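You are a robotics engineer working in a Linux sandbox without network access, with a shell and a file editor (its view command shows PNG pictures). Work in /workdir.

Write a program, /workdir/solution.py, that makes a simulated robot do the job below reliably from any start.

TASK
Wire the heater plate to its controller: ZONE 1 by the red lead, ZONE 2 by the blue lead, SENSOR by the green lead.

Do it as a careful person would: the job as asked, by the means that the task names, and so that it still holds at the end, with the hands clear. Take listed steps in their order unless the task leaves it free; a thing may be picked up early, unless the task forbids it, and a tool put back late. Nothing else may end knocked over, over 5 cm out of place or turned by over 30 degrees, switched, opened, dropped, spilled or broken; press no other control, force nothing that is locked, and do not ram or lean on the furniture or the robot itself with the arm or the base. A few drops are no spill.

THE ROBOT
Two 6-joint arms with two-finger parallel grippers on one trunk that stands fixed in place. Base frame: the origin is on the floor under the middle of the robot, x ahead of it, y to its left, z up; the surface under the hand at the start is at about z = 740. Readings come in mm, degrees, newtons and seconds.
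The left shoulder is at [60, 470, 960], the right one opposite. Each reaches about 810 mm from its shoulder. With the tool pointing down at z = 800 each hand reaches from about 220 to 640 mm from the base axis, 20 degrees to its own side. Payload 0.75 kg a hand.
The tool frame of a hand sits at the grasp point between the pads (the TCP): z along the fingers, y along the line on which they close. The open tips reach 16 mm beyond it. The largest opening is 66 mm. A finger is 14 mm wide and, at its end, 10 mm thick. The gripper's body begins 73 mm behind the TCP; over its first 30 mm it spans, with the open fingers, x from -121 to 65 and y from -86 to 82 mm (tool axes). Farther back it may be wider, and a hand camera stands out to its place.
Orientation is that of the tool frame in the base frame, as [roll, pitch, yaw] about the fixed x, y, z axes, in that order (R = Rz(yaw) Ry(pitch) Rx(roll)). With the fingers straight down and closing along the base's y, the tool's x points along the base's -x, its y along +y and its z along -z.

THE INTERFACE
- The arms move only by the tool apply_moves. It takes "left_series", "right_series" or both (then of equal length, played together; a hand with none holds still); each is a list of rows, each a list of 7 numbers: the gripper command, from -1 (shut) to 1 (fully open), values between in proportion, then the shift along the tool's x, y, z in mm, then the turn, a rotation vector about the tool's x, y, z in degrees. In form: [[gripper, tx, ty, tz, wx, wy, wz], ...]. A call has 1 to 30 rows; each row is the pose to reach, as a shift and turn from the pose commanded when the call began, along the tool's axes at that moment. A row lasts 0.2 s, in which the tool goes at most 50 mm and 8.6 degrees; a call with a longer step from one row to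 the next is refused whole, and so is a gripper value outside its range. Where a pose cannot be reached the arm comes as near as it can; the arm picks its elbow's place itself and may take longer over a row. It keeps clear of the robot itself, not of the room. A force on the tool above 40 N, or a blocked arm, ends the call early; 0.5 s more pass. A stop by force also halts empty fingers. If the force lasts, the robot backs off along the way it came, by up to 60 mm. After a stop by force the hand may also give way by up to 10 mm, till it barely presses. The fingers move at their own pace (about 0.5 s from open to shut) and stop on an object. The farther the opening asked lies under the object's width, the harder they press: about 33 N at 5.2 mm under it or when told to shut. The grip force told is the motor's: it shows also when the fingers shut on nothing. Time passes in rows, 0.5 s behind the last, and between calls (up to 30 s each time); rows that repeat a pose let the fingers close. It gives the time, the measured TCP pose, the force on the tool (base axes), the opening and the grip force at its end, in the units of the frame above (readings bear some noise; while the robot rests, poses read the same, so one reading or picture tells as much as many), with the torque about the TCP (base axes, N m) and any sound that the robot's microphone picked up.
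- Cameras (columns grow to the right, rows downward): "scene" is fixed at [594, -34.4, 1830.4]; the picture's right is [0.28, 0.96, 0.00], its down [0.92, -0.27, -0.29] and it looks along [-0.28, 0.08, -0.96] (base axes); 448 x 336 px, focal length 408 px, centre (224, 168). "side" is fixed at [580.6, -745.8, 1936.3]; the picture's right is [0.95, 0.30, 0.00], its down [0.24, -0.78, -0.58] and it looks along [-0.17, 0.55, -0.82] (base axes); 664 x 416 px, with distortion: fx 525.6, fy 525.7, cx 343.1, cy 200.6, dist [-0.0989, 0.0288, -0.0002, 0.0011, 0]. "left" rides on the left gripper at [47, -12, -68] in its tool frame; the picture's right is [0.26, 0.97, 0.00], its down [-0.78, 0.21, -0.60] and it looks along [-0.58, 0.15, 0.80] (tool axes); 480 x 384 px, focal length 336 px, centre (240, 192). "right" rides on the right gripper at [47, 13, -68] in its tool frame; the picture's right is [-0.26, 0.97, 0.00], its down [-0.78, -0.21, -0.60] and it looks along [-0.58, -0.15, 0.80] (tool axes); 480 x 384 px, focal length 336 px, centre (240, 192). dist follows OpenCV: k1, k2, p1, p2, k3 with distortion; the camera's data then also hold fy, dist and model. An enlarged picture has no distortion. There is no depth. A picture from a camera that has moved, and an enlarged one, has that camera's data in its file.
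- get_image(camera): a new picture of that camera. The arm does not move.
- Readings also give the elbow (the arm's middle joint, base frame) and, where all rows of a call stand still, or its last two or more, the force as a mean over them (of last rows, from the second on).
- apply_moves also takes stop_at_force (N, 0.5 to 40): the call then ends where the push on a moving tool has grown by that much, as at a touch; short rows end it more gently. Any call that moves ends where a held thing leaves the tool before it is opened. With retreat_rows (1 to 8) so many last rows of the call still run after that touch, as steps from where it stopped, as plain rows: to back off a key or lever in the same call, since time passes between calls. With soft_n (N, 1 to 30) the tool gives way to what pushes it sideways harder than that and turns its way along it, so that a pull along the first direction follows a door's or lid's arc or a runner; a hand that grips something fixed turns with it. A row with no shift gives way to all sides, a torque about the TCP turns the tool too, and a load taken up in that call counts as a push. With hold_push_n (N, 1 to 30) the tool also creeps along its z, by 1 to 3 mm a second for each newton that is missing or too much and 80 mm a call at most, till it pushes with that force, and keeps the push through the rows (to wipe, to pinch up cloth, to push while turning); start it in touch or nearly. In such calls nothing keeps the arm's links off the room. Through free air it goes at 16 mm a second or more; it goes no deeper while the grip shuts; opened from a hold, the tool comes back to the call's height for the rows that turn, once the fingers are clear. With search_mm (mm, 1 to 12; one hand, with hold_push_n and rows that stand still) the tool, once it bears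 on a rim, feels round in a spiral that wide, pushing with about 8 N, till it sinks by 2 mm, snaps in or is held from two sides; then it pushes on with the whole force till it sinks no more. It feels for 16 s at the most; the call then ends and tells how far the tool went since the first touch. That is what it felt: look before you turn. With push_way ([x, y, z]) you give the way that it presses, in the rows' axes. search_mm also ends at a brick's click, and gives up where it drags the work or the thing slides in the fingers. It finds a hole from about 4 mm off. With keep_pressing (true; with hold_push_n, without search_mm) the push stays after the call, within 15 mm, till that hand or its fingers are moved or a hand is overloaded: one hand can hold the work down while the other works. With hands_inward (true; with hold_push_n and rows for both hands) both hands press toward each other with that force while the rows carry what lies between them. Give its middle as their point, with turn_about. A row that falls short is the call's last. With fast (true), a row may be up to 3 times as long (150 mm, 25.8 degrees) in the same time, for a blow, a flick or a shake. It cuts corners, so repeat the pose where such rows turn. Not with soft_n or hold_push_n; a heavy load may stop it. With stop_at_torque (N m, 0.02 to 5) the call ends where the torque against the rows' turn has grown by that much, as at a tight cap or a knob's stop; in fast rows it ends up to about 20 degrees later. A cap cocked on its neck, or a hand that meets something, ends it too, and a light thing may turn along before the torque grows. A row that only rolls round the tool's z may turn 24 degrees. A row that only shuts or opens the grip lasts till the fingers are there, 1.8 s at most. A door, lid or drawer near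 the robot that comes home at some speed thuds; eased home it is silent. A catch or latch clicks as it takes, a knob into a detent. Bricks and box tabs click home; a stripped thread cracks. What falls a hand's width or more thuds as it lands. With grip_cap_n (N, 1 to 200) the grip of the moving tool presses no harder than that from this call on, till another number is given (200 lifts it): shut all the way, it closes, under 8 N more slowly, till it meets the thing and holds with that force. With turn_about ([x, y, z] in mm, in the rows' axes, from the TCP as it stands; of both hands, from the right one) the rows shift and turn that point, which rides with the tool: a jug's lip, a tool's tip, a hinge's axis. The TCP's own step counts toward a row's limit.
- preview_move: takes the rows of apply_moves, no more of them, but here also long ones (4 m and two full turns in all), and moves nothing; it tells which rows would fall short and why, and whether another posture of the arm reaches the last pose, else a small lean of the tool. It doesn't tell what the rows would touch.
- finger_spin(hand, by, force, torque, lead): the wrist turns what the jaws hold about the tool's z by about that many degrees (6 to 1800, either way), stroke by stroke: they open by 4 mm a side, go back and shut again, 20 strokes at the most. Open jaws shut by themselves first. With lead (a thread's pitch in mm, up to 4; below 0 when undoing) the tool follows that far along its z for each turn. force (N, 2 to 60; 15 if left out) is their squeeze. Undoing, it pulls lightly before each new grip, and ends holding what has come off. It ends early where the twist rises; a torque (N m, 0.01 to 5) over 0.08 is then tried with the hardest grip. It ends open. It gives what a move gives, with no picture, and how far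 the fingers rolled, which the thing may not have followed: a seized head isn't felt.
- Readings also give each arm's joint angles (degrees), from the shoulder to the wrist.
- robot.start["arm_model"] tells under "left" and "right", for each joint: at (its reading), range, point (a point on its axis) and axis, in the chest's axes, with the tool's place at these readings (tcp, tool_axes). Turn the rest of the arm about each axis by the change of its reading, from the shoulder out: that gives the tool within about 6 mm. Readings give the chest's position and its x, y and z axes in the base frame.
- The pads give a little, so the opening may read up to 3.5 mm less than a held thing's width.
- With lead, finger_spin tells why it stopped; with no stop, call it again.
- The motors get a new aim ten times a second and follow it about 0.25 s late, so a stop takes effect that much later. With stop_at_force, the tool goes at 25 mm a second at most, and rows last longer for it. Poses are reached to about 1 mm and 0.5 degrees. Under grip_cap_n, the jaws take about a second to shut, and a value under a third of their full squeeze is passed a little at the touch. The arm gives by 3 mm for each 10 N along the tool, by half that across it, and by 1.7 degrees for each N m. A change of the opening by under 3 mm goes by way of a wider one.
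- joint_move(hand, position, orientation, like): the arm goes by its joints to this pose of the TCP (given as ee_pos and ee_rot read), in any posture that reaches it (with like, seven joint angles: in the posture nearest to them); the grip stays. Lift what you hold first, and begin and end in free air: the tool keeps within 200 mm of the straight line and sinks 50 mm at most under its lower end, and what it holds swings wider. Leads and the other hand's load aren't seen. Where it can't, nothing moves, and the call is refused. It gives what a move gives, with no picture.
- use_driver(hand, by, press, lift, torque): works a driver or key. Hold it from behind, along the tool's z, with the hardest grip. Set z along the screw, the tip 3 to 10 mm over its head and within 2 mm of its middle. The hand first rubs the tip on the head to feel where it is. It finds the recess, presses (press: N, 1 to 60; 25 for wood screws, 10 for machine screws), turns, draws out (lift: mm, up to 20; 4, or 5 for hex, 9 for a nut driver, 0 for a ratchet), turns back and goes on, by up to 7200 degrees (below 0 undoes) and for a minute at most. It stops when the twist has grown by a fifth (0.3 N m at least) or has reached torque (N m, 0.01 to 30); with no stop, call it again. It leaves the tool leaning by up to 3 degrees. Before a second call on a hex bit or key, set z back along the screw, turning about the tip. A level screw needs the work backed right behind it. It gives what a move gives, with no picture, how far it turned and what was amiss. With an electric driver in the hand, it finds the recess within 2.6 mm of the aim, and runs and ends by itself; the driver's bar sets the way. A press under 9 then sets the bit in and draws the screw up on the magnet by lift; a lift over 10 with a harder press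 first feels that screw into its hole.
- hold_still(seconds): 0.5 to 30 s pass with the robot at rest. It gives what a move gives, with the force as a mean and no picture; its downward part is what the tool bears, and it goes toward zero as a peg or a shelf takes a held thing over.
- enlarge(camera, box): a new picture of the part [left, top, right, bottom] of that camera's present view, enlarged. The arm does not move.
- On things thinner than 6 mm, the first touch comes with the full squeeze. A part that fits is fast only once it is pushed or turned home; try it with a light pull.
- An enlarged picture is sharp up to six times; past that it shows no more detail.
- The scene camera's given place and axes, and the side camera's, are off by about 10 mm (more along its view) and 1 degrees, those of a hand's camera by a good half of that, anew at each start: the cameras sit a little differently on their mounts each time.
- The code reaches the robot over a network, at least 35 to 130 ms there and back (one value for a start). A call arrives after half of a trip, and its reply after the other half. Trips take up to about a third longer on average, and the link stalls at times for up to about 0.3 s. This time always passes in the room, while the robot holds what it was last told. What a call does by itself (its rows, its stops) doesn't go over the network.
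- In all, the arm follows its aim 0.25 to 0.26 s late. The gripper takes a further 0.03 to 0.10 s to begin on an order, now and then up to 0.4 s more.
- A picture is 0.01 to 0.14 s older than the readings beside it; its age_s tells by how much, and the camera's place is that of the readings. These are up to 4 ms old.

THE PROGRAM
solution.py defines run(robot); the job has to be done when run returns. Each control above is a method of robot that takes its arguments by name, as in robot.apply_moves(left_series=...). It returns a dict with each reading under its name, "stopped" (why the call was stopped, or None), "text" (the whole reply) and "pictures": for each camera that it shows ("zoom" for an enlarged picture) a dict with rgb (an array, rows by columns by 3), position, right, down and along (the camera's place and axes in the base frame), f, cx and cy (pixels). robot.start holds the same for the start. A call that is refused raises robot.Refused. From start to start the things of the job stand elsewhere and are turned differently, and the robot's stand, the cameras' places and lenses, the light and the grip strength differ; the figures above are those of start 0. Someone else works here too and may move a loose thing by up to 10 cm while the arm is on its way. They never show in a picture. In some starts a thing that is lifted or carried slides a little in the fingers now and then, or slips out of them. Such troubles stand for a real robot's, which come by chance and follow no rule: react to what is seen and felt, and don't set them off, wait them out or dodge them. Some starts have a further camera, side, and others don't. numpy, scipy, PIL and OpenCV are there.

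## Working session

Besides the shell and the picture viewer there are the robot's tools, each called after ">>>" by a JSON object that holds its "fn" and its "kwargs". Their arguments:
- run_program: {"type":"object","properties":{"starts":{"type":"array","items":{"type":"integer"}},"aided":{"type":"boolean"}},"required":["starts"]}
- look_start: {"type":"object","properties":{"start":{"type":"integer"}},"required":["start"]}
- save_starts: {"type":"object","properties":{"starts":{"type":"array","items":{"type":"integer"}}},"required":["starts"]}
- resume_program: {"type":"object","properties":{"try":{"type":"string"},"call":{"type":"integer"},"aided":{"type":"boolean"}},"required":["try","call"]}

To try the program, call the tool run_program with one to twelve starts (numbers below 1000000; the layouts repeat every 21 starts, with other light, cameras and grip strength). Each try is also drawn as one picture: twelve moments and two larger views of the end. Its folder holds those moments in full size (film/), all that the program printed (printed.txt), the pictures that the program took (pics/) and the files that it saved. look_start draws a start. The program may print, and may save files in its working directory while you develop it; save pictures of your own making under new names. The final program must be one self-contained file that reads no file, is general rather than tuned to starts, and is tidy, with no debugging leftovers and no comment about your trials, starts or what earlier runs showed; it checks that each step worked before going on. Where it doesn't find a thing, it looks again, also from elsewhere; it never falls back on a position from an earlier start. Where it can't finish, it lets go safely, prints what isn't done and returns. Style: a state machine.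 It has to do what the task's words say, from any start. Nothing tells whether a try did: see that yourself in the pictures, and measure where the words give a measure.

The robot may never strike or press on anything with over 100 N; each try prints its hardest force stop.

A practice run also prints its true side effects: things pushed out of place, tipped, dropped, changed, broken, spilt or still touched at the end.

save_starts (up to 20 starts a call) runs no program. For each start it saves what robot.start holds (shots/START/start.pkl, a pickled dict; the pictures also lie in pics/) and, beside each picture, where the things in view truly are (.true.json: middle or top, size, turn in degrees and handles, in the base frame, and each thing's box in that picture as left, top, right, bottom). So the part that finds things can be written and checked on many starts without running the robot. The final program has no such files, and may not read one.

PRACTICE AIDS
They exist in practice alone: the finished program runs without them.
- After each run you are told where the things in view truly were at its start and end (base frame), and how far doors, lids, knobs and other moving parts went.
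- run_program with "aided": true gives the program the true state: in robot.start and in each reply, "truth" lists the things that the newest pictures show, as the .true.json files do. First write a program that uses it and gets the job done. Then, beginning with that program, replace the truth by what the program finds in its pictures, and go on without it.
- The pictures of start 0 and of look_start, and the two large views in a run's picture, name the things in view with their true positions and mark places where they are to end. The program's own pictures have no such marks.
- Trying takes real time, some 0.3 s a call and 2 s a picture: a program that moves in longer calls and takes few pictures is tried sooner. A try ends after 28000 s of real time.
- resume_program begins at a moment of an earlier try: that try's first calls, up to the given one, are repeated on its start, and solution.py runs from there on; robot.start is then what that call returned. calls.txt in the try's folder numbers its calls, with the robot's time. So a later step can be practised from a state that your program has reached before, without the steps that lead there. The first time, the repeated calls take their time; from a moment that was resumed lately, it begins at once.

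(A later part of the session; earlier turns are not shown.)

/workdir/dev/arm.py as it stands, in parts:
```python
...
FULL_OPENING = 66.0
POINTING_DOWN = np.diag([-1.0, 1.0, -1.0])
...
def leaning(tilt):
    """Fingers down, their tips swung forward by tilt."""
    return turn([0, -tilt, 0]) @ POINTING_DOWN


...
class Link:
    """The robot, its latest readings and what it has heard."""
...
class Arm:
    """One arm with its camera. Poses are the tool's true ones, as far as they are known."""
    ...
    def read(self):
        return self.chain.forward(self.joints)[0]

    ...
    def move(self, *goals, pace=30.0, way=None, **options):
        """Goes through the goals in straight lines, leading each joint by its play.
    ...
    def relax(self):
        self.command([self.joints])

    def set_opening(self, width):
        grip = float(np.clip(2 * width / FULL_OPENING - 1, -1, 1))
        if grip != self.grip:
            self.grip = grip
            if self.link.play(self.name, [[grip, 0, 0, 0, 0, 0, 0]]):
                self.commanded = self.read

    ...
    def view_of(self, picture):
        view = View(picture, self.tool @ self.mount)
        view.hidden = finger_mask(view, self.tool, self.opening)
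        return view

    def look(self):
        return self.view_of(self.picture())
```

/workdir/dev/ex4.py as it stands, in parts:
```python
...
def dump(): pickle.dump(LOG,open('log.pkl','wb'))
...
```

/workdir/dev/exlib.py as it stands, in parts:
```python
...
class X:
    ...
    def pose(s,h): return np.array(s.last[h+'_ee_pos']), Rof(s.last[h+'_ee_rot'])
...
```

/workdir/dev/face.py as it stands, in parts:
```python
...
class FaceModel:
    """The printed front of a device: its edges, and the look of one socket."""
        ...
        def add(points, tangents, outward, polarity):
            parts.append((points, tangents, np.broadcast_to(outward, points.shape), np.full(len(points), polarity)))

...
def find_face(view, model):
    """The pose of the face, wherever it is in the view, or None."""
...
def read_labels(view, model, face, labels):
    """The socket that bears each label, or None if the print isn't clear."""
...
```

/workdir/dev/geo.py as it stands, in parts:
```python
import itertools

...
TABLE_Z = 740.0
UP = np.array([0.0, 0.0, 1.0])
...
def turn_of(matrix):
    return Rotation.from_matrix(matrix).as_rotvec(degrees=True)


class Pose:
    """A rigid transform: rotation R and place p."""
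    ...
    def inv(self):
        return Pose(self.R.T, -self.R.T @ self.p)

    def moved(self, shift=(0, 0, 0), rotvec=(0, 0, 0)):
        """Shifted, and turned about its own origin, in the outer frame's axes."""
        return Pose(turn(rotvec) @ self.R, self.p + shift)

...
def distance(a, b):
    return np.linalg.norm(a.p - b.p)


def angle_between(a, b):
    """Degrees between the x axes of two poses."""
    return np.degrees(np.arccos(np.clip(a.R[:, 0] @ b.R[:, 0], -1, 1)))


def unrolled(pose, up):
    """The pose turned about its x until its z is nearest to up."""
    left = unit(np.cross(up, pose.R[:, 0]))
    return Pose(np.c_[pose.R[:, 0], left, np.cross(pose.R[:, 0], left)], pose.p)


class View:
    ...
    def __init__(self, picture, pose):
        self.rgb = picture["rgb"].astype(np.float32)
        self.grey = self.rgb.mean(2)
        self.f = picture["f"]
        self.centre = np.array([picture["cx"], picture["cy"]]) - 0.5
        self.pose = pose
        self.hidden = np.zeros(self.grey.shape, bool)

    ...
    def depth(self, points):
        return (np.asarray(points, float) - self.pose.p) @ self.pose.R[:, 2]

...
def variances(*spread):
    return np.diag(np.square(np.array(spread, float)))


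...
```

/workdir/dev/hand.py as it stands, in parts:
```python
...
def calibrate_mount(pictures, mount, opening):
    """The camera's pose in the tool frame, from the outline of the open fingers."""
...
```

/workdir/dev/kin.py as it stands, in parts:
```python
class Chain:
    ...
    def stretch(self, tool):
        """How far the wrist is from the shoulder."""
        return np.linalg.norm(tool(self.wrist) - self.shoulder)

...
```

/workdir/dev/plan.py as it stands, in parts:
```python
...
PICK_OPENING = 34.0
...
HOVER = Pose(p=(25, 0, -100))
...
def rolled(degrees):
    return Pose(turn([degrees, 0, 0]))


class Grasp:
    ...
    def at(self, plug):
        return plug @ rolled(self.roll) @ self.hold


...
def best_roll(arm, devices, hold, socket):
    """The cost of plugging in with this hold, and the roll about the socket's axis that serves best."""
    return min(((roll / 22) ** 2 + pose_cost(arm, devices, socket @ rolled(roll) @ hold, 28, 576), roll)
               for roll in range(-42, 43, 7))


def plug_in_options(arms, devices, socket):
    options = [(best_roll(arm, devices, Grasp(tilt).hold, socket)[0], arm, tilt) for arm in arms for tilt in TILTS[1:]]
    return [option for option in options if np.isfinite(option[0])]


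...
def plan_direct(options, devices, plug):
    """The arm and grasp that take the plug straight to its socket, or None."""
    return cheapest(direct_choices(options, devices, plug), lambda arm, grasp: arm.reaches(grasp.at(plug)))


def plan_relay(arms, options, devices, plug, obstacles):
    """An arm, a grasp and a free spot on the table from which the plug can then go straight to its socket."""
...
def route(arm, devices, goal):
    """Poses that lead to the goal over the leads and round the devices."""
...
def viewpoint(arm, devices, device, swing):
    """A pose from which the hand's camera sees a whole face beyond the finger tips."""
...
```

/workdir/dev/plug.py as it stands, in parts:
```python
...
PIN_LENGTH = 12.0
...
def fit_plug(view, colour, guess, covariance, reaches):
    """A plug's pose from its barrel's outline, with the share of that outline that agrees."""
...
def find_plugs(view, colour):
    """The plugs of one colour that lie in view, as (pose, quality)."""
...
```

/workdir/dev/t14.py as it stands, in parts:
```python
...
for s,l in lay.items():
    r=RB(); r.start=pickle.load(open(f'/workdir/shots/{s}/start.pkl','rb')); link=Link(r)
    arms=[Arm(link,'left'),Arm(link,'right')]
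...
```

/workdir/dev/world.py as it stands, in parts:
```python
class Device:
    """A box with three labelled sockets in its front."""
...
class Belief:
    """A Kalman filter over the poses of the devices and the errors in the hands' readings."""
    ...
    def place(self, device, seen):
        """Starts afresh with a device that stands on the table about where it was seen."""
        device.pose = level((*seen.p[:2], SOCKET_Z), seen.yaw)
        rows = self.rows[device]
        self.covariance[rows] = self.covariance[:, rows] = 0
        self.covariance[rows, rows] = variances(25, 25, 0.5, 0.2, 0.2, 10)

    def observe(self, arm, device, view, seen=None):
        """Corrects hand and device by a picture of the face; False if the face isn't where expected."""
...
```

```bash
cd /workdir/dev; sed -i "s/; link=Link(r)/; r.start['arm_model']=MODEL0; link=Link(r)/" t14.py; python3 t14.py
```

```text
 0  |l 22/-12/0 D424 c21 p401,11 |r 28/0/14 D488 c21 p537,43 |l 28/0/0 D460 c21 p295,47 |r 40/0/28 D527 c21 p423,27 |l 28/0/-14 D475 c21 p463,19 |r 34/0/21 D503 c21 p322,37 1s
 1  RELAY(l10 [410. 240.] 35) |l 28/0/-7 D462 c21 p392,47 |r 28/0/7 D458 c21 p509,29 |l 34/0/-7 D480 c21 p351,37 |r 34/0/21 D506 c21 p399,37 |l 34/0/-21 D493 c21 p354,37 |r 28/0/14 D486 c21 p283,47 2s
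 2  |l 28/0/0 D430 c21 p445,47 |r 22/0/7 D462 c21 p437,28 |l 28/0/0 D467 c21 p339,47 |r 34/0/21 D498 c21 p416,23 |l 28/0/-14 D478 c21 p255,47 |r 28/0/14 D476 c21 p389,47 1s
 3  |l 40/0/0 D371 c21 p371,20 |r 34/0/7 D480 c21 p521,31 |l 28/0/0 D442 c21 p413,21 |r 34/0/21 D519 c21 p409,37 |l 28/0/-7 D472 c21 p292,47 |r 34/0/14 D498 c21 p355,37 1s
 4  |l 45/0/0 D373 c21 p423,17 |r 34/0/7 D473 c21 p441,37 |l 28/-12/0 D453 c21 p341,21 |r 34/0/21 D506 c21 p522,29 |l 28/0/-14 D467 c21 p304,47 |r 34/0/14 D488 c21 p355,37 1s
 5  |l 28/0/0 D415 c21 p197,47 |r 22/12/35 D504 c21 p508,53 |l 28/0/0 D462 c21 p432,29 RELAY(r28 [330. -80.] -35) |l 45/0/14 D554 c21 p481,19 |l 28/0/-14 D476 c21 p246,48 |l 45/0/-14 D552 c21 p530,18 2s
 6  |l 28/0/0 D405 c21 p347,47 |r 28/12/14 D485 c21 p512,39 |l 34/0/0 D374 c21 p388,18 |r 40/0/28 D521 c21 p423,27 |l 28/0/0 D392 c21 p244,47 |r 34/0/21 D499 c21 p443,37 1s
 7  |l 28/0/0 D422 c21 p412,30 |r 16/12/7 D478 c20 p444,13 |l 28/0/0 D420 c21 p229,47 |r 28/0/21 D501 c21 p460,47 |l 28/0/0 D427 c21 p325,47 |r 28/0/14 D472 c21 p356,47 1s
 8  |l 28/0/-21 D477 c21 p492,25 |r 28/12/0 D433 c21 p464,34 |l 34/0/-21 D529 c21 p365,37 |r 28/0/7 D477 c21 p400,47 |l 40/0/-28 D570 c21 p487,27 |r 28/0/0 D458 c21 p312,47 1s
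 9  |l 45/-12/0 D436 c21 p468,15 RELAY(r16 [ 330. -240.] -35) |r 28/0/0 D397 c21 p345,47 |l 28/0/-14 D478 c21 p410,42 |r 28/0/7 D475 c21 p338,25 |l 34/0/-21 D507 c21 p344,37 |r 28/0/0 D443 c21 p289,47 2s
10  |l 34/0/0 D420 c21 p505,22 |r 28/0/0 D457 c21 p424,47 |l 28/0/-7 D461 c21 p294,47 |r 34/0/21 D493 c21 p449,37 |l 34/0/-14 D478 c21 p395,37 |r 28/0/14 D470 c21 p275,47 1s
11  |l 28/0/0 D419 c21 p368,24 |r 34/0/21 D514 c21 p524,37 |l 28/0/0 D458 c21 p378,44 |r 40/0/28 D572 c21 p450,27 |l 28/0/-14 D470 c21 p286,47 |r 40/0/28 D530 c21 p443,27 1s
12  |l 22/-12/0 D425 c21 p388,23 |r 22/12/35 D524 c21 p579,53 |l 34/0/0 D439 c21 p388,10 RELAY(r28 [330. -80.] -35) |l 40/0/-28 D554 c21 p489,27 |l 28/0/-14 D465 c21 p281,47 |r 34/0/35 D554 c21 p435,37 2s
13  |l 28/0/0 D416 c21 p324,47 |r 28/0/0 D495 c21 p505,47 |l 28/0/0 D452 c21 p193,47 |r 34/0/7 D496 c21 p501,37 |l 28/0/-7 D478 c21 p236,48 |r 34/0/7 D482 c21 p422,37 1s
14  |l 28/0/0 D411 c21 p256,47 |r 28/0/35 D513 c21 p539,47 |l 28/0/0 D414 c21 p309,47 |l 45/-12/28 D571 c21 p570,16 |l 28/0/0 D425 c21 p247,47 |l 40/0/-21 D554 c21 p551,27 1s
15  |l 40/-12/0 D414 c21 p426,14 |r 34/12/21 D485 c21 p508,31 |l 28/0/0 D462 c21 p409,47 |r 40/0/28 D552 c21 p415,27 |l 28/0/-7 D473 c21 p319,47 |r 34/0/28 D514 c21 p371,37 1s
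16  |l 28/0/-14 D469 c21 p402,47 |r 28/0/0 D422 c21 p416,44 |l 34/-12/-21 D483 c21 p519,18 |r 28/0/0 D465 c21 p403,20 |l 34/0/-21 D529 c21 p387,37 |r 28/0/0 D439 c21 p292,47 1s
17  |l 28/0/0 D424 c21 p262,47 |r 28/12/0 D465 c21 p499,37 |l 28/0/0 D455 c21 p479,39 |r 34/0/21 D501 c21 p432,35 |l 28/0/-7 D478 c21 p305,48 |r 28/0/14 D478 c21 p399,47 1s
18  |l 28/0/0 D470 c21 p345,47 |r 28/0/7 D461 c21 p479,47 |l 28/0/-7 D477 c21 p468,47 |r 34/0/21 D509 c21 p370,37 |l 34/0/-7 D477 c21 p336,37 |r 34/0/14 D477 c21 p312,37 1s
19  |l 28/0/0 D398 c21 p296,47 |r 28/0/14 D483 c21 p522,47 |l 28/0/0 D427 c21 p338,47 |r 34/0/28 D556 c19 p417,37 |l 28/0/0 D464 c21 p241,47 |r 28/0/28 D502 c21 p382,47 1s
20  |l 28/0/0 D455 c21 p352,47 |r 28/0/7 D465 c21 p440,47 |l 34/0/-7 D465 c21 p446,24 |r 34/0/28 D514 c19 p397,36 |l 34/0/-14 D493 c21 p315,37 |r 28/0/21 D481 c21 p322,47 1s
```

```bash
cd /workdir/dev; cat > main.py <<'EOF'


LEADS = {"red": "ZONE 1", "blue": "ZONE 2", "green": "SENSOR"}
LOOKOUTS = ((300, 330), (450, 330), (300, 90), (450, 90), (560, 380), (380, 520), (220, 230))
HELD_WIDTH = (15.0, 20.0)
MOST_ATTEMPTS = 8


class Job:
    """One end of one lead on its way to its socket."""

    def __init__(self, colour, device):
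        self.colour, self.device = colour, device
        self.plug = self.arm = self.grasp = self.spot = self.held = None
        self.roll = self.plans = self.pushes = 0

    @property
    def socket(self):
        return self.device.socket(self.colour)

    def tool_at(self, gap, above=0):
        """The tool's pose with the barrel's front that far before the socket."""
        return self.socket @ rolled(self.roll) @ Pose(p=(-gap, 0, above)) @ self.held.inv()

    def offset(self):
        """Where the held plug's pin tip is, seen from the socket."""
        return (self.socket.inv() @ self.arm.tool @ self.held)((PIN_LENGTH, 0, 0))


class Wiring:
    """The state machine: each state is a method that returns the next one."""

    def __init__(self, robot):
        self.link = Link(robot)
        self.arms = [Arm(self.link, "left"), Arm(self.link, "right")]
        self.devices = [Device("controller", FaceModel(False, -42, 84), (150, 200, 130)),
                        Device("heater plate", FaceModel(True, -44.2, 36), (220, 230, 84))]
        self.belief = Belief(self.arms, self.devices)
        self.loose = {colour: [] for colour in LEADS}
        self.attempts = collections.Counter()
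        self.job = self.working = None
        self.inspections = 0

    def run(self):
        state, stops = self.calibrate, 0
        while state:
            try:
                state = state()
            except (Stopped, self.link.robot.Refused):
                stops += 1
                state = self.recover if stops < 30 else None
        for device, colour in itertools.product(self.devices, LEADS):
            if colour not in device.seated:
                print(f"Not done: the {colour} lead isn't in {LEADS[colour]} of the {device.name}.")

    # Moving and looking

    def travel(self, arm, goal, **options):
        if self.working not in (None, arm):
            self.park(self.working)
        self.working = arm
        arm.move(*route(arm, self.devices, goal), **options)

    def park(self, arm):
        arm.move(*route(arm, self.devices, Pose(POINTING_DOWN, (290, 380 * arm.side, 1000))), pace=45)
        self.working = None

    def look_down(self, arm, x, y):
        arm.set_opening(FULL_OPENING)
        self.travel(arm, Pose(leaning(-10), (x, y * arm.side, 1020)), pace=45)
        return arm.look()

    def arms_for(self, y):
        return sorted(self.arms, key=lambda arm: -arm.side * y)

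    def lying_plugs(self, view, colour):
        def lies_free(plug):
            seated = [distance(plug, d.socket(colour)) < 25 for d in self.devices if colour in d.seated]
            return (not any(seated) and -15 < plug.p[2] - TABLE_Z < 45 and 150 < plug.p[0] < 800
                    and min(d.gap([plug((-16, 0, 0))]) for d in self.devices) > -15)

        return [unrolled(plug, UP) for plug, quality in find_plugs(view, colour) if lies_free(plug)]

    def note_plugs(self, view):
        for colour in LEADS:
            for plug in self.lying_plugs(view, colour):
                self.forget(colour, plug)
                self.loose[colour].append(plug)

    def forget(self, colour, plug):
        self.loose[colour] = [other for other in self.loose[colour] if distance(other, plug) > 130]

    def see_plug(self, within):
        """Looks at the job's plug again; False if it isn't within that distance of where it was."""
        job = self.job
        view = job.arm.look()
        near = [plug for plug in self.lying_plugs(view, job.colour) if distance(plug, job.plug) < within]
        if near:
            job.plug = min(near, key=lambda plug: distance(plug, job.plug))
        return bool(near)

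    def see_held(self, view):
        """Measures how the plug sits in the fingers; False if it isn't there."""
        job, tool = self.job, self.job.arm.tool
        if not HELD_WIDTH[0] < job.arm.opening < HELD_WIDTH[1]:
            return False
        bare = copy.copy(view)
        bare.hidden = np.zeros_like(view.hidden)
        plug, quality = fit_plug(bare, job.colour, tool @ job.held, variances(4, 4, 4, 4, 4, 4), (20, 12, 6, 3, 2))
        held = tool.inv() @ plug
        job.held = unrolled(held, np.cross(held.R[:, 0], (0, 1, 0)) * np.sign(held.R[1, 1]))
        return quality > 0.3

    def see_face(self, arm, device, view):
        if self.belief.observe(arm, device, view):
            return True
        seen = find_face(view, device.model)
        if seen is None or read_labels(view, device.model, seen, list(LEADS.values())) is None:
            return False
        self.belief.place(device, seen)
        return self.belief.observe(arm, device, view, seen)

    def see_seated(self, view, device, colour):
        """How far the plug stands out of its socket, or None if it isn't seen there."""
        socket = device.socket(colour)
        size = view.f / view.depth(socket.p)
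        plug, quality = fit_plug(view, colour, socket, variances(5, 2, 2, 3, 3, 3), np.maximum(np.array([5, 3, 2, 1, 0]) * size, 2))
        return -socket.inv()(plug.p)[0] if quality > 0.3 else None

    # States

    def calibrate(self):
        """Finds each camera's place on its hand, and roughly the face that lies before it."""
        for arm, device in zip(self.arms, self.devices):
            first = self.link.robot.start["pictures"][arm.name]
            arm.mount, quality = calibrate_mount([first], arm.mount, arm.opening)
            seen = find_face(arm.view_of(first), device.model)
            if seen:
                self.belief.place(device, seen)
            arm.pictures = [first]
        for arm in self.arms:
            self.park(arm)
        return self.survey

    def survey(self):
        """Looks at each face from near by and reads its labels."""
        for arm, device in zip(self.arms, self.devices):
            if not device.sockets and not any(self.read_face(a, device) for a in sorted(self.arms, key=lambda a: a is not arm)):
                print(f"The {device.name} wasn't found.")
                return self.finish
        for arm in self.arms[::-1]:
            for lookout in LOOKOUTS[:2]:
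                view = self.look_down(arm, *lookout)
                arm.pictures.append(view.picture)
                self.note_plugs(view)
            arm.mount, quality = calibrate_mount(arm.pictures, arm.mount, arm.opening)
        return self.choose

    def read_face(self, arm, device):
        for swing, lookout in zip(itertools.cycle((0, 20, -20)), LOOKOUTS):
            tool = device.pose and viewpoint(arm, self.devices, device, swing)
            if tool:
                self.travel(arm, tool, pace=40)
            view = arm.look() if tool else self.look_down(arm, *lookout)
            seen = find_face(view, device.model)
            if seen is None:
                device.pose = None
                continue
            self.belief.place(device, seen)
            places = read_labels(view, device.model, seen, list(LEADS.values()))
            if tool and places is not None and self.belief.observe(arm, device, view, seen):
                device.sockets = dict(zip(LEADS, places))
                return True
        return False

    def choose(self):
        """Takes the leads in their order; of each, first the end that leaves the other one slack."""
        for colour in LEADS:
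            ends = [d for d in self.devices if colour not in d.seated and self.attempts[colour, d] < MOST_ATTEMPTS]
            if not ends:
                continue
            plugs = sorted(self.loose[colour], key=lambda plug: -plug.p[1])
            self.job = Job(colour, ends[0])
            if not plugs:
                return self.search
            if len(ends) == 2 and len(plugs) > 1:
                left, right = sorted(ends, key=lambda d: -d.pose.p[1])
                ways = ((left, plugs[0], plugs[-1]), (right, plugs[-1], plugs[0]))
                device, plug, _ = min(ways, key=lambda way: distance(way[0].socket(colour), way[2]))
            else:
                device, plug = min(itertools.product(ends, plugs), key=lambda way: distance(way[0].socket(colour), way[1]))
            self.job = Job(colour, device)
            self.job.plug = plug
            self.attempts[colour, device] += 1
            return self.plan
        return self.inspect

    def search(self):
        job = self.job
        for arm in self.arms_for(job.device.pose.p[1] - 50):
            for lookout in LOOKOUTS:
                self.note_plugs(self.look_down(arm, *lookout))
                if self.loose[job.colour]:
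                    return self.choose
        self.attempts[job.colour, job.device] += MOST_ATTEMPTS // 2
        return self.choose

    def plan(self):
        job = self.job
        job.plans += 1
        options = plug_in_options(self.arms, self.devices, job.socket)
        others = [plug for plugs in self.loose.values() for plug in plugs if distance(plug, job.plug) > 30]
        choice = options and (plan_direct(options, self.devices, job.plug)
                              or plan_relay(self.arms, options, self.devices, job.plug, others))
        if not choice or job.plans > 4:
            self.forget(job.colour, job.plug)
            return self.choose
        job.arm, job.grasp, job.spot = (*choice, None)[:3]
        return self.hover

    def hover(self):
        job, planned = self.job, self.job.plug
        job.arm.set_opening(PICK_OPENING)
        self.travel(job.arm, job.grasp.at(job.plug) @ HOVER)
        if not self.see_plug(200):
            self.forget(job.colour, job.plug)
            return self.choose
        if distance(planned, job.plug) > 25 or angle_between(planned, job.plug) > 15:
            return self.plan
        return self.descend

    def descend(self):
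        job, arm = self.job, self.job.arm
        for back, rise in ((Pose(p=(3, 0, -38)), 0), (Pose(), 13)):
            arm.move((job.grasp.at(job.plug) @ back).moved(rise * UP), pace=15)
            if not self.see_plug(25):
                return self.plan
        for _ in range(3):
            arm.move(job.grasp.at(job.plug), pace=4)
            self.see_plug(10)
            miss = job.plug.R.T @ (arm.tool.p - job.grasp.at(job.plug).p)
            if np.all(np.abs(miss) < (3, 4, 2)):
                break
            arm.move(job.grasp.at(job.plug).moved(12 * UP), pace=6)
        return self.grip

    def grip(self):
        job, arm = self.job, self.job.arm
        job.held = arm.tool.inv() @ job.plug @ rolled(job.grasp.roll)
        job.held.p[1] = 0
        arm.set_opening(0)
        self.forget(job.colour, job.plug)
        self.loose[job.colour].append(job.plug)
        if not HELD_WIDTH[0] < arm.opening < HELD_WIDTH[1]:
            return self.recover
        arm.move(arm.tool.moved(45 * UP), pace=12)
        if not self.see_held(arm.look()):
            return self.recover
        self.forget(job.colour, job.plug)
        return self.set_down if job.spot else self.carry

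    def set_down(self):
        job, arm = self.job, self.job.arm
        goal = job.spot @ job.held.inv()
        self.travel(arm, goal.moved(40 * UP), pace=20)
        arm.move(goal.moved(2 * UP), pace=6)
        self.let_go(arm)
        job.plug = job.spot
        self.loose[job.colour].append(job.spot)
        job.plans = 0
        return self.plan

    def let_go(self, arm):
        arm.set_opening(PICK_OPENING - 4)
        arm.move(arm.tool.moved(20 * UP), arm.tool.moved(20 * UP) @ Pose(p=(10, 0, -50)), pace=15)

    def carry(self):
        job, arm = self.job, self.job.arm
        job.roll = best_roll(arm, self.devices, job.held.inv(), job.socket)[1]
        self.travel(arm, job.tool_at(48, np.interp(job.grasp.tilt, (25, 45), (85, 55))), pace=20)
        view = arm.look()
        if not self.see_held(view):
            return self.recover
        self.see_face(arm, job.device, view)
        return self.align

    def align(self):
        job, arm = self.job, self.job.arm
        for gap in (32, 17, 17, 17, 17):
            arm.move(job.tool_at(gap), pace=15, way=job.socket.R[:, 0])
            view = arm.look()
            if not self.see_held(view):
                return self.recover
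            seen = self.belief.observe(arm, job.device, view)
            if gap < 20 and seen and np.linalg.norm(job.offset()[1:]) < 1.0:
                break
        return self.push

    def push(self):
        job, arm = self.job, self.job.arm
        job.pushes += 1
        self.link.heard = ""
        try:
            for gap in (9, 5, 2, -1, -4, -7, -10, -13):
                arm.move(job.tool_at(gap), pace=50)
                if "snap" in self.link.heard:
                    break
        except Stopped:
            pass
        arm.relax()
        if "snap" in self.link.heard or job.offset()[0] > PIN_LENGTH - 1.5:
            return self.release
        arm.move(job.tool_at(20), pace=5)
        return self.align if job.pushes < 4 else self.release

    def release(self):
        job, arm = self.job, self.job.arm
        self.let_go(arm)
        view = arm.look()
        self.belief.observe(arm, job.device, view)
        standing_out = self.see_seated(view, job.device, job.colour)
        if standing_out is not None and standing_out < 3:
            job.device.seated.add(job.colour)
        return self.choose

    def recover(self):
        arm = self.working
        if arm:
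            arm.relax()
            self.let_go(arm)
        return self.choose if all(d.sockets for d in self.devices) else self.survey

    def inspect(self):
        for device in self.devices:
            arm = self.arms_for(device.pose.p[1] - 50)[0]
            arm.set_opening(FULL_OPENING)
            self.travel(arm, viewpoint(arm, self.devices, device, 0), pace=40)
            view = arm.look()
            self.belief.observe(arm, device, view)
            for colour in LEADS:
                self.see_seated(view, device, colour)
        return self.finish

    def finish(self):
        if self.working:
            self.park(self.working)
        return None


def run(robot):
    Wiring(robot).run()
EOF
sed -i 's/^import itertools/import collections\nimport copy\nimport itertools/' geo.py
sed -i 's/        self.rgb = picture\["rgb"\].astype(np.float32)/        self.picture = picture\n&/' geo.py
cat > dbg.py <<'EOF'


# ---- debugging (not part of the final program)
import pickle, functools, traceback, time
np.set_printoptions(precision=1, suppress=True, linewidth=250)
LOG = []; OUT = open('log.txt', 'w'); CUR = {}
def say(*a): print(*a, file=OUT); OUT.flush()
def hook(owner, name):
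    def deco(f):
        old = owner[name] if isinstance(owner, dict) else getattr(owner, name)
        new = functools.wraps(old)(lambda *a, **k: f(old, *a, **k))
        if isinstance(owner, dict): owner[name] = new
        else: setattr(owner, name, new)
    return deco
def P(p): return None if p is None else (p.R.copy(), p.p.copy())
def truth(name, near):
    c = sorted([t for t in CUR.get('truth') or [] if t['name'] == name], key=lambda t: np.linalg.norm(np.array(t['centre']) - near))
    return 'T%s y%d t%d' % (np.array(c[0]['centre']), c[0]['yaw'] + 90, c[0]['tilt'] - 90) if c else ''
def desc(p): return '%s y%.1f t%.1f' % (p((-16, 0, 0)), p.yaw, np.degrees(np.arcsin(p.R[2, 0])))
for n in [n for n in vars(Wiring) if n in 'calibrate survey choose search plan hover descend grip set_down carry align push release recover inspect finish clear drag refit'.split()]:
    @hook(Wiring, n)
    def _(old, w, n=n):
        CUR['w'] = w; CUR['state'] = n; j = w.job
        say('%s %.0fs call %d' % (n.upper(), w.link.reading['time_s'], CUR.get('calls', 0)), *((j.colour, j.device.name) if j and n in ('plan', 'search', 'recover') else ()),
            *((j.arm.name, j.grasp.tilt, j.grasp.roll, j.spot and j.spot.p) if n == 'hover' else ()), *((j.roll, 'D%.0f' % j.arm.chain.stretch(j.arm.tool)) if n == 'align' else ()))
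        CUR.setdefault('states', collections.Counter())[n] += 1
        try: return old(w)
        except Exception as e: say('  !!', type(e).__name__, str(e)[:200]); raise
@hook(Link, 'play')
def _(old, link, hand, rows, **k):
    CUR['calls'] = CUR.get('calls', 0) + 1
    r = old(link, hand, rows, **k); R = link.reading; CUR['truth'] = R.get('truth')
    if R.get('heard') or r: say('  heard', R.get('heard'), (r or '')[:90])
    return r
@hook(Arm, 'command')
def _(old, arm, aims, **k):
    q0 = arm.joints
    try: return old(arm, aims, **k)
    finally:
        R = arm.link.reading; w = CUR['w']
        LOG.append(('move', arm.name, dict(state=CUR['state'], q0=q0, aims=np.array(aims), q=arm.joints, F=R[arm.name + '_wrist_force'], t=R['time_s'], stopped=R['stopped'], ee=R[arm.name + '_ee_pos'])))
        if CUR['state'] == 'push': say('   off', w.job.offset(), 'F', np.array(R[arm.name + '_wrist_force']) @ w.job.socket.R, arm.opening, truth(w.job.colour + ' plug', w.job.socket.p))
@hook(Arm, 'picture')
def _(old, arm):
    CUR['calls'] = CUR.get('calls', 0) + 1
    reply = arm.link.robot.get_image(camera=arm.name); p = reply['pictures'][arm.name]; CUR['truth'] = reply.get('truth'); w = CUR['w']; j = w.job
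    CUR['pic'] = CUR.get('pic', -1) + 1
    LOG.append(('pic', arm.name, dict(n=CUR['pic'], state=CUR['state'], picture=p, truth=CUR['truth'], tool=P(arm.tool), read=P(arm.read), mount=P(arm.mount), opening=arm.opening, q=arm.joints,
        faces=[P(d.pose) for d in w.devices], colour=j and j.colour, plug=j and P(j.plug), held=j and P(j.held), device=j and w.devices.index(j.device))))
    return p
@hook(Wiring, 'see_plug')
def _(old, w, *a):
    r = old(w, *a); j = w.job
    say('  #%d plug' % CUR['pic'], r, desc(j.plug), 'miss', j.plug.R.T @ (j.arm.tool.p - j.grasp.at(j.plug).p), truth(j.colour + ' plug', j.plug.p)); return r
@hook(globals(), 'fit_plug')
def _(old, *a, **k):
    r = old(*a, **k); CUR['q'] = r[1]; return r
@hook(Wiring, 'see_held')
def _(old, w, *a):
    r = old(w, *a); j = w.job; d = j.grasp.hold @ j.held
    say('  #%d held' % CUR['pic'], r, j.arm.opening, d.p, turn_of(d.R), 'q%.2f' % CUR['q'], truth(j.colour + ' plug', j.arm.tool.p)); return r
@hook(Wiring, 'see_seated')
def _(old, w, view, device, colour):
    r = old(w, view, device, colour); say('  #%d seated' % CUR['pic'], colour, r and round(r, 1), 'q%.2f' % CUR['q'], truth(colour + ' plug', device.socket(colour).p)); return r
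@hook(globals(), 'fit_face')
def _(old, *a, **k):
    r = old(*a, **k); CUR['face'] = r[2:]; return r
@hook(Belief, 'observe')
def _(old, b, arm, device, *a):
    r = old(b, arm, device, *a); j = CUR['w'].job
    say('  #%d face' % CUR['pic'], r, '%d/%d' % CUR['face'], device.pose.p, '%.1f' % device.pose.yaw, 'err', arm.error.p, turn_of(arm.error.R), *(('off', j.offset()) if CUR['state'] == 'align' else ())); return r
@hook(globals(), 'calibrate_mount')
def _(old, *a):
    r = old(*a); say('  mount', r[0].p, turn_of(r[0].R @ a[1].R.T), round(r[1], 2)); return r
@hook(Wiring, 'note_plugs')
def _(old, w, *a):
    old(w, *a); say('  #%d loose' % CUR['pic'], {c[0]: [(int(p.p[0]), int(p.p[1]), int(p.yaw)) for p in v] for c, v in w.loose.items()})
@hook(globals(), 'run')
def _(old, robot):
    try: old(robot)
    except Exception: say(traceback.format_exc()); raise
    finally:
        pickle.dump(LOG, open('log.pkl', 'wb')); s = CUR['states']
        print('states', {k: s[k] for k in ('search', 'hover', 'grip', 'set_down', 'push', 'recover', 'clear') if s[k]})
EOF
cat > build.sh <<'EOF'
cd /workdir/dev; cat geo.py hand.py plug.py face.py kin.py arm.py world.py plan.py main.py "$@" > ../solution.py; python3 -c "import ast;ast.parse(open('../solution.py').read())"
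EOF
sh build.sh dbg.py
```

```text
(no output)
```

>>> {"fn": "run_program", "kwargs": {"starts": [2], "aided": true}}

```text
start 2: the program ran to its end; ended at 973 s after 733 calls; force stops 6, the hardest at 40 N; side effects: none; picture: runs/012_start2/film.png
truly, at the start (base frame, mm): red lead middle [427.0, -19.0, 744.0]; red plug middle [454.0, 255.0, 749.0], turned -37.0 degrees; red plug middle [479.0, -290.0, 749.0], turned -137.0 degrees; blue lead middle [337.0, 50.0, 744.0]; blue plug middle [377.0, 323.0, 749.0], turned -40.0 degrees; blue plug middle [377.0, -223.0, 749.0], turned -140.0 degrees; green lead middle [248.0, 80.0, 744.0]; green plug middle [285.0, 353.0, 749.0], turned -40.0 degrees; green plug middle [290.0, -192.0, 749.0], turned -139.0 degrees; heat controller middle [634.0, 228.0, 805.0], turned -85.0 degrees; heater plate middle [583.0, -44.0, 781.0], turned -86.0 degrees
truly, at the end (base frame, mm): red lead middle [391.0, 82.0, 756.0]; red plug middle [532.0, 282.0, 783.0], turned -87.0 degrees; red plug middle [460.0, -114.0, 784.0], turned -87.0 degrees; blue lead middle [358.0, 128.0, 759.0]; blue plug middle [543.0, 220.0, 785.0], turned -85.0 degrees; blue plug middle [453.0, 10.0, 784.0], turned -86.0 degrees; green lead middle [261.0, 110.0, 746.0]; green plug middle [287.0, 346.0, 749.0], turned -62.0 degrees; green plug middle [435.0, -61.0, 751.0], turned -87.0 degrees
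Not done: the red lead isn't in ZONE 1 of the controller.
Not done: the green lead isn't in SENSOR of the controller.
Not done: the green lead isn't in SENSOR of the heater plate.
states {'search': 8, 'hover': 39, 'grip': 24, 'push': 10, 'recover': 20}
```

```bash
cd /workdir/runs; cut -c1-190 012*/log.txt | head -150
```

```text
CALIBRATE 0s call 0
  mount [ 54.  -12.4 -73.6] [ 0.3  0.3 -0.5] 0.97
  mount [ 47.7   9.6 -68.5] [ 0.1 -0.2  0.1] 0.97
SURVEY 10s call 2
  #0 face True 208/212 [557.3 222.1 784.5] 5.9 err [-0.  -0.4  1.3] [-2.1 -0.4  1.7]
  #1 face True 225/229 [476.9 -62.4 784.5] 0.4 err [-0.1  0.1  4.7] [ 0.7 -0.6 -0.5]
  #2 loose {'r': [(498, -303, -49)], 'b': [], 'g': [(283, -168, 128)]}
  #3 loose {'r': [(489, -298, -48)], 'b': [], 'g': [(283, -168, 128)]}
  mount [ 47.7   9.7 -68.4] [ 0.  -0.1  0. ] 0.96
  #4 loose {'r': [(489, -298, -48), (475, 258, 51)], 'b': [(399, 329, 49)], 'g': [(283, -168, 128), (300, 362, 50)]}
  #5 loose {'r': [(489, -298, -48), (469, 261, 52)], 'b': [(399, 329, 49)], 'g': [(283, -168, 128), (300, 362, 50)]}
  mount [ 53.9 -12.4 -73.7] [-0.   0.1  0. ] 1.0
CHOOSE 35s call 16
PLAN 35s call 16 red heater plate
HOVER 35s call 16 right 22 0 None
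  #6 plug True [ 476.5 -299.4  750. ] y-50.4 t0.4 miss [-68.6   6.   74.5] T[ 479. -290.  749.] y-47 t0
DESCEND 43s call 20
  #7 plug True [ 478.4 -296.9  752.3] y-50.8 t0.6 miss [-18.8  -6.2  27.3] T[ 479. -290.  749.] y-47 t0
  #8 plug True [ 478.6 -295.4  752.7] y-50.7 t0.3 miss [-1.4 -1.4  9.7] T[ 479. -290.  749.] y-47 t0
  #9 plug True [ 478.9 -295.5  752.8] y-50.6 t0.4 miss [-2.4  0.5  0.8] T[ 479. -290.  749.] y-47 t0
GRIP 47s call 26
  #10 held True 17.5 [ 2.1 -0.5  0.4] [ 0.  -1.2 -1.1] q0.77 T[ 477. -290.  790.] y-49 t0
CARRY 50s call 29
  #11 held True 17.5 [ 2.4 -0.5  0.3] [ 0.  -1.3 -1.2] q0.64 T[ 410. -132.  864.] y3 t0
  #11 face True 123/140 [477.1 -59.6 784.5] 1.7 err [ 0.1 -3.3  3.4] [ 0.3 -0.3 -1.7]
ALIGN 54s call 31 7 D426
  #12 held True 17.5 [ 1.9 -0.4  0.7] [ 0.  -1.2 -1. ] q0.65 T[ 426. -117.  780.] y4 t0
  #12 face True 49/50 [477.2 -59.6 784.5] 1.7 err [-1.3 -3.5  2.1] [ 0.3 -0.3 -1.7] off [-22.8  -0.5  -4.5]
  #13 held True 17.5 [ 1.7 -0.4  0.8] [ 0.  -1.1 -1. ] q0.66 T[ 443. -116.  781.] y4 t0
  #13 face True 43/49 [477.3 -58.6 784.5] 2.3 err [-1.1 -3.7  1.5] [ 0.  -0.4 -2.3] off [-6.5 -0.9 -3.4]
  #14 held True 17.5 [ 1.8 -0.4  0.8] [ 0.  -1.2 -0.9] q0.67 T[ 443. -115.  782.] y3 t0
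  #14 face True 48/51 [477.2 -58.8 784.5] 2.2 err [-1.2 -3.3  2. ] [ 0.1 -0.4 -2.2] off [-6.  -0.6 -3.2]
  #15 held True 17.5 [ 1.7 -0.4  0.8] [ 0.  -1.1 -0.9] q0.68 T[ 444. -115.  781.] y3 t0
  #15 face True 47/51 [477.2 -58.8 784.5] 2.2 err [-1.  -3.9  1.9] [ 0.  -0.3 -2.1] off [-6.1 -0.3 -3.5]
  #16 held True 17.5 [ 1.8 -0.4  0.8] [ 0.  -1.2 -0.9] q0.67 T[ 444. -115.  782.] y4 t0
  #16 face True 42/46 [477.2 -58.8 784.5] 2.2 err [-1.3 -3.3  1.7] [ 0.  -0.3 -2.1] off [-5.8 -0.4 -3. ]
PUSH 66s call 41
   off [-1.1  0.7 -4.3] F [-12.7  -9.8   3.4] 17.5 T[ 449. -115.  781.] y3 t-1
   off [-1.2  1.9 -6.4] F [-19.7 -10.8   7.8] 17.5 T[ 449. -113.  779.] y4 t-1
   off [-1.1  2.5 -7.2] F [-27.  -16.1   6.5] 17.5 T[ 449. -113.  779.] y4 t-1
   off [-0.4  3.7 -8.9] F [-28.4 -15.6   9.4] 17.5 T[ 449. -112.  777.] y3 t2
   off [ -0.1   4.3 -11. ] F [-33.5 -17.5   8.2] 17.5 T[ 449. -111.  775.] y3 t4
   off [  0.2   4.8 -10. ] F [-29.1 -15.3  -3.4] 17.5 T[ 449. -111.  775.] y3 t3
  heard None stopped in row 1 (right hand): the force on the tool passed its limit at 40 N (the reading
   off [ -0.3   5.1 -12.5] F [ 6.1  5.6 -0.9] 17.5 T[ 448. -111.  773.] y3 t6
   off [ -0.1   5.4 -12.3] F [ 6.6  5.7 -1.5] 17.5 T[ 448. -111.  773.] y3 t6
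   off [-10.2  -1.5  -5.5] F [ 9.9  9.  -6.9] 17.5 T[ 438. -118.  780.] y3 t8
ALIGN 74s call 50 7 D445
  #17 held True 17.5 [-0.6 -0.2  3.3] [ 0.1 -7.5 -0.8] q0.62 T[ 429. -116.  786.] y3 t9
  #17 face True 60/63 [477.2 -58.5 784.5] 2.4 err [-1.2 -2.9  2. ] [-0.1 -0.3 -2.4] off [-21.5  -0.4   5.5]
  #18 held True 17.5 [-0.3 -0.2  3.2] [ 0.  -8.4 -0.6] q0.62 T[ 447. -117.  784.] y3 t3
  #18 face True 37/42 [477.2 -57.4 784.5] 3.0 err [ 0.2 -3.9  2.2] [-0.3 -0.4 -2.9] off [-3.9 -2.   1. ]
  #19 held True 17.5 [-0.1 -0.2  3.2] [ 0.  -8.9 -0.5] q0.62 T[ 447. -115.  784.] y3 t1
  #19 face True 53/52 [477.2 -57.3 784.5] 3.1 err [ 0.5 -4.3  1.6] [-0.4 -0.3 -3. ] off [-3.3 -0.3  0.6]
PUSH 81s call 56
   off [1.3 0.8 0.9] F [-14.5  -9.4   3.2] 17.5 T[ 451. -114.  785.] y3 t1
   off [4.3 0.5 0.2] F [-16.9 -10.1   5.1] 17.5 T[ 454. -114.  785.] y3 t1
   off [5.5 0.7 0.3] F [-20.  -11.8   6.9] 17.5 T[ 456. -114.  785.] y3 t0
  heard snap 
   off [ 9.   0.4 -0.4] F [-21.  -13.2   9.3] 17.5 T[ 460. -114.  785.] y3 t1
   off [9.5 0.8 0.2] F [1.9 1.  2.5] 17.5 T[ 460. -114.  785.] y3 t1
RELEASE 85s call 61
  #20 face True 105/105 [477.2 -57.6 784.5] 2.9 err [ 2.3 -5.2  2.2] [-0.2 -0.6 -2.6]
  #20 seated red 1.3 q0.70 T[ 460. -114.  785.] y3 t1
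CHOOSE 88s call 64
PLAN 88s call 64 red controller
HOVER 88s call 64 left 28 0 None
  #21 plug True [469.5 278.3 742.8] y12.1 t-1.6 miss [-72.3 -73.6  66.3] T[477. 276. 749.] y11 t0
PLAN 98s call 68 red controller
HOVER 98s call 68 left 34 0 None
  #22 plug True [474.5 277.6 746.6] y12.9 t-0.8 miss [-79.    4.1  68.1] T[477. 276. 749.] y11 t0
DESCEND 101s call 70
  #23 plug True [473.9 276.8 748.4] y12.9 t-0.2 miss [-21.4   0.8  30.7] T[477. 276. 749.] y11 t0
  #24 plug True [473.5 276.4 749. ] y13.0 t-0.2 miss [ 1.2  0.2 14.3] T[477. 276. 749.] y11 t0
  #25 plug True [473.4 275.9 749.2] y13.0 t-0.3 miss [ 1.1 -1.5  2.5] T[477. 276. 749.] y11 t0
  #26 plug True [473.7 276.  749.3] y12.9 t-0.1 miss [ 0.2 -2.4  2.5] T[477. 276. 749.] y11 t0
  #27 plug True [473.4 276.3 749. ] y12.9 t-0.2 miss [ 0.8 -1.9  2.5] T[477. 276. 749.] y11 t0
GRIP 112s call 83
  #28 held True 16.3 [  2.    0.3 -11. ] [-0.  -0.8  0.4] q0.76 T[476. 277. 794.] y12 t0
CARRY 114s call 86
  #29 held True 16.3 [  2.8   0.6 -11.2] [-0.  -1.1  0.6] q0.77 T[487. 281. 852.] y6 t-1
  #29 face True 118/125 [558.  219.2 784.5] 4.0 err [-1.4 -0.3 -0.3] [-1.1 -0.3  3.4]
ALIGN 116s call 88 0 D380
  #30 held True 16.3 [  2.3   0.4 -11. ] [-0.  -1.1  0.5] q0.77 T[509. 280. 785.] y5 t-1
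  #30 face True 70/72 [557.8 219.8 784.5] 4.4 err [-0.6 -1.3 -0.6] [-1.3 -0.1  3.1] off [-18.6  -0.1   0.3]
  #31 held True 16.3 [  2.4   0.4 -11. ] [-0.  -1.2  0.5] q0.73 T[522. 283. 785.] y5 t-1
  #31 face True 76/79 [557.7 219.9 784.5] 4.5 err [-0.2 -1.3  0.1] [-1.3  0.   2.9] off [-4.5  1.7  0.5]
  #32 held True 16.3 [  2.4   0.4 -10.9] [-0.  -1.3  0.5] q0.75 T[521. 282. 784.] y5 t-1
  #32 face True 76/78 [557.7 219.9 784.5] 4.5 err [-0.1 -1.4  0.2] [-1.3  0.1  2.9] off [-5.3  0.9 -0.5]
  #33 held True 16.3 [  2.4   0.4 -11. ] [-0.  -1.2  0.5] q0.76 T[521. 283. 784.] y5 t-1
  #33 face True 73/75 [557.7 219.9 784.5] 4.5 err [-0.3 -1.3 -0.5] [-1.4  0.1  2.9] off [-5.7  1.6 -0.6]
  #34 held True 16.3 [  2.5   0.4 -11. ] [-0.  -1.3  0.4] q0.77 T[522. 282. 785.] y5 t-1
  #34 face True 73/75 [557.7 219.9 784.5] 4.5 err [-0.2 -1.5 -0.3] [-1.4  0.1  2.9] off [-4.9  1.6 -0.1]
PUSH 129s call 98
   off [2.3 0.  0.4] F [-12.    6.4   4.4] 16.3 T[529. 282. 785.] y4 t0
   off [ 5.8  0.3 -1.4] F [-14.8   7.9   5.7] 16.3 T[532. 282. 783.] y3 t3
   off [ 6.   0.8 -3.8] F [-21.7  10.1   7.2] 16.3 T[532. 282. 782.] y2 t7
   off [ 6.5  0.2 -5.1] F [-26.3  11.2   8.8] 16.3 T[533. 282. 781.] y2 t9
   off [ 7.2 -0.6 -5.5] F [-29.4  12.1   9.5] 16.3 T[533. 281. 780.] y2 t11
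   off [ 8.2 -0.6 -6.7] F [-35.1  13.2  11.4] 16.3 T[534. 281. 780.] y2 t12
   off [10.9 -0.3 -8. ] F [-34.5  13.2  10.5] 16.4 T[534. 281. 779.] y1 t13
   off [12.7  0.2 -8.2] F [-32.7  10.8  12.1] 16.4 T[534. 282. 779.] y0 t13
   off [13.  -0.3 -7.8] F [ 0.7 -1.3  0.3] 16.3 T[534. 282. 780.] y0 t12
RELEASE 136s call 107
  #35 face True 88/91 [557.7 220.  784.5] 4.5 err [-1.2 -1.3 -0.4] [-1.4  0.3  2.9]
  #35 seated red 6.1 q0.88 T[532. 282. 782.] y3 t6
CHOOSE 139s call 110
SEARCH 139s call 110 red controller
  #36 loose {'r': [(526, 263, -176)], 'b': [(399, 329, 49)], 'g': [(283, -168, 128), (295, 357, 49)]}
CHOOSE 143s call 113
PLAN 143s call 113 red controller
HOVER 143s call 113 left 28 0 [410.  200.  749.5]
  #37 plug False [542.8 264.6 773.1] y-176.8 t-0.4 miss [69.4 -0.2 77.6] T[532. 282. 782.] y3 t6
CHOOSE 150s call 116
SEARCH 150s call 116 red controller
  #38 loose {'r': [(525, 262, -176)], 'b': [(399, 329, 49)], 'g': [(283, -168, 128), (295, 356, 49)]}
CHOOSE 154s call 119
PLAN 154s call 119 red controller
HOVER 154s call 119 left 28 0 [410.  200.  749.5]
  #39 plug True [581.3 291.3 752. ] y-161.5 t-0.0 miss [115.3  -7.4  98.9] T[532. 282. 782.] y3 t6
PLAN 160s call 122 red controller
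CHOOSE 160s call 122
SEARCH 160s call 122 red controller
  #40 loose {'r': [(526, 262, -176)], 'b': [(399, 329, 49)], 'g': [(283, -168, 128), (296, 356, 49)]}
CHOOSE 166s call 125
PLAN 166s call 125 red controller
HOVER 166s call 125 left 28 0 [410.  200.  749.5]
  #41 plug False [542.4 263.2 773.8] y-176.9 t-0.6 miss [71.1 -0.3 76.8] T[532. 282. 782.] y3 t6
CHOOSE 172s call 128
SEARCH 172s call 128 red controller
  #42 loose {'r': [(526, 262, -176)], 'b': [(399, 329, 49)], 'g': [(283, -168, 128), (296, 356, 49)]}
CHOOSE 176s call 131
PLAN 176s call 131 red controller
HOVER 176s call 131 left 28 0 [410.  200.  749.5]
  #43 plug False [542.5 263.9 773.4] y-176.8 t-0.6 miss [70.  -0.5 77.3] T[532. 282. 782.] y3 t6
CHOOSE 182s call 134
SEARCH 182s call 134 red controller
  #44 loose {'r': [(525, 262, -177)], 'b': [(399, 329, 49)], 'g': [(283, -168, 128), (295, 356, 49)]}
CHOOSE 187s call 137
PLAN 187s call 137 red controller
HOVER 187s call 137 left 28 0 [410.  200.  749.5]
  #45 plug True [549.5 281.7 781.2] y-173.1 t-1.8 miss [78.6 11.6 73.1] T[532. 282. 782.] y3 t6
DESCEND 193s call 140
  #46 plug False [549.5 281.7 781.2] y-173.1 t-1.8 miss [20.1 -0.8 33.2] T[532. 282. 782.] y3 t6
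PLAN 195s call 142 red controller
HOVER 195s call 142 left 28 0 [410.  200.  749.5]
  #47 plug True [531.  280.1 780.4] y5.5 t5.1 miss [-61.6  -0.7  79.1] T[532. 282. 782.] y3 t6
PLAN 198s call 144 red controller
HOVER 198s call 144 left 28 0 None
  #48 plug True [534.  280.6 779.9] y-174.5 t-4.2 miss [79.8 -0.9 74.9] T[532. 282. 782.] y3 t6
```

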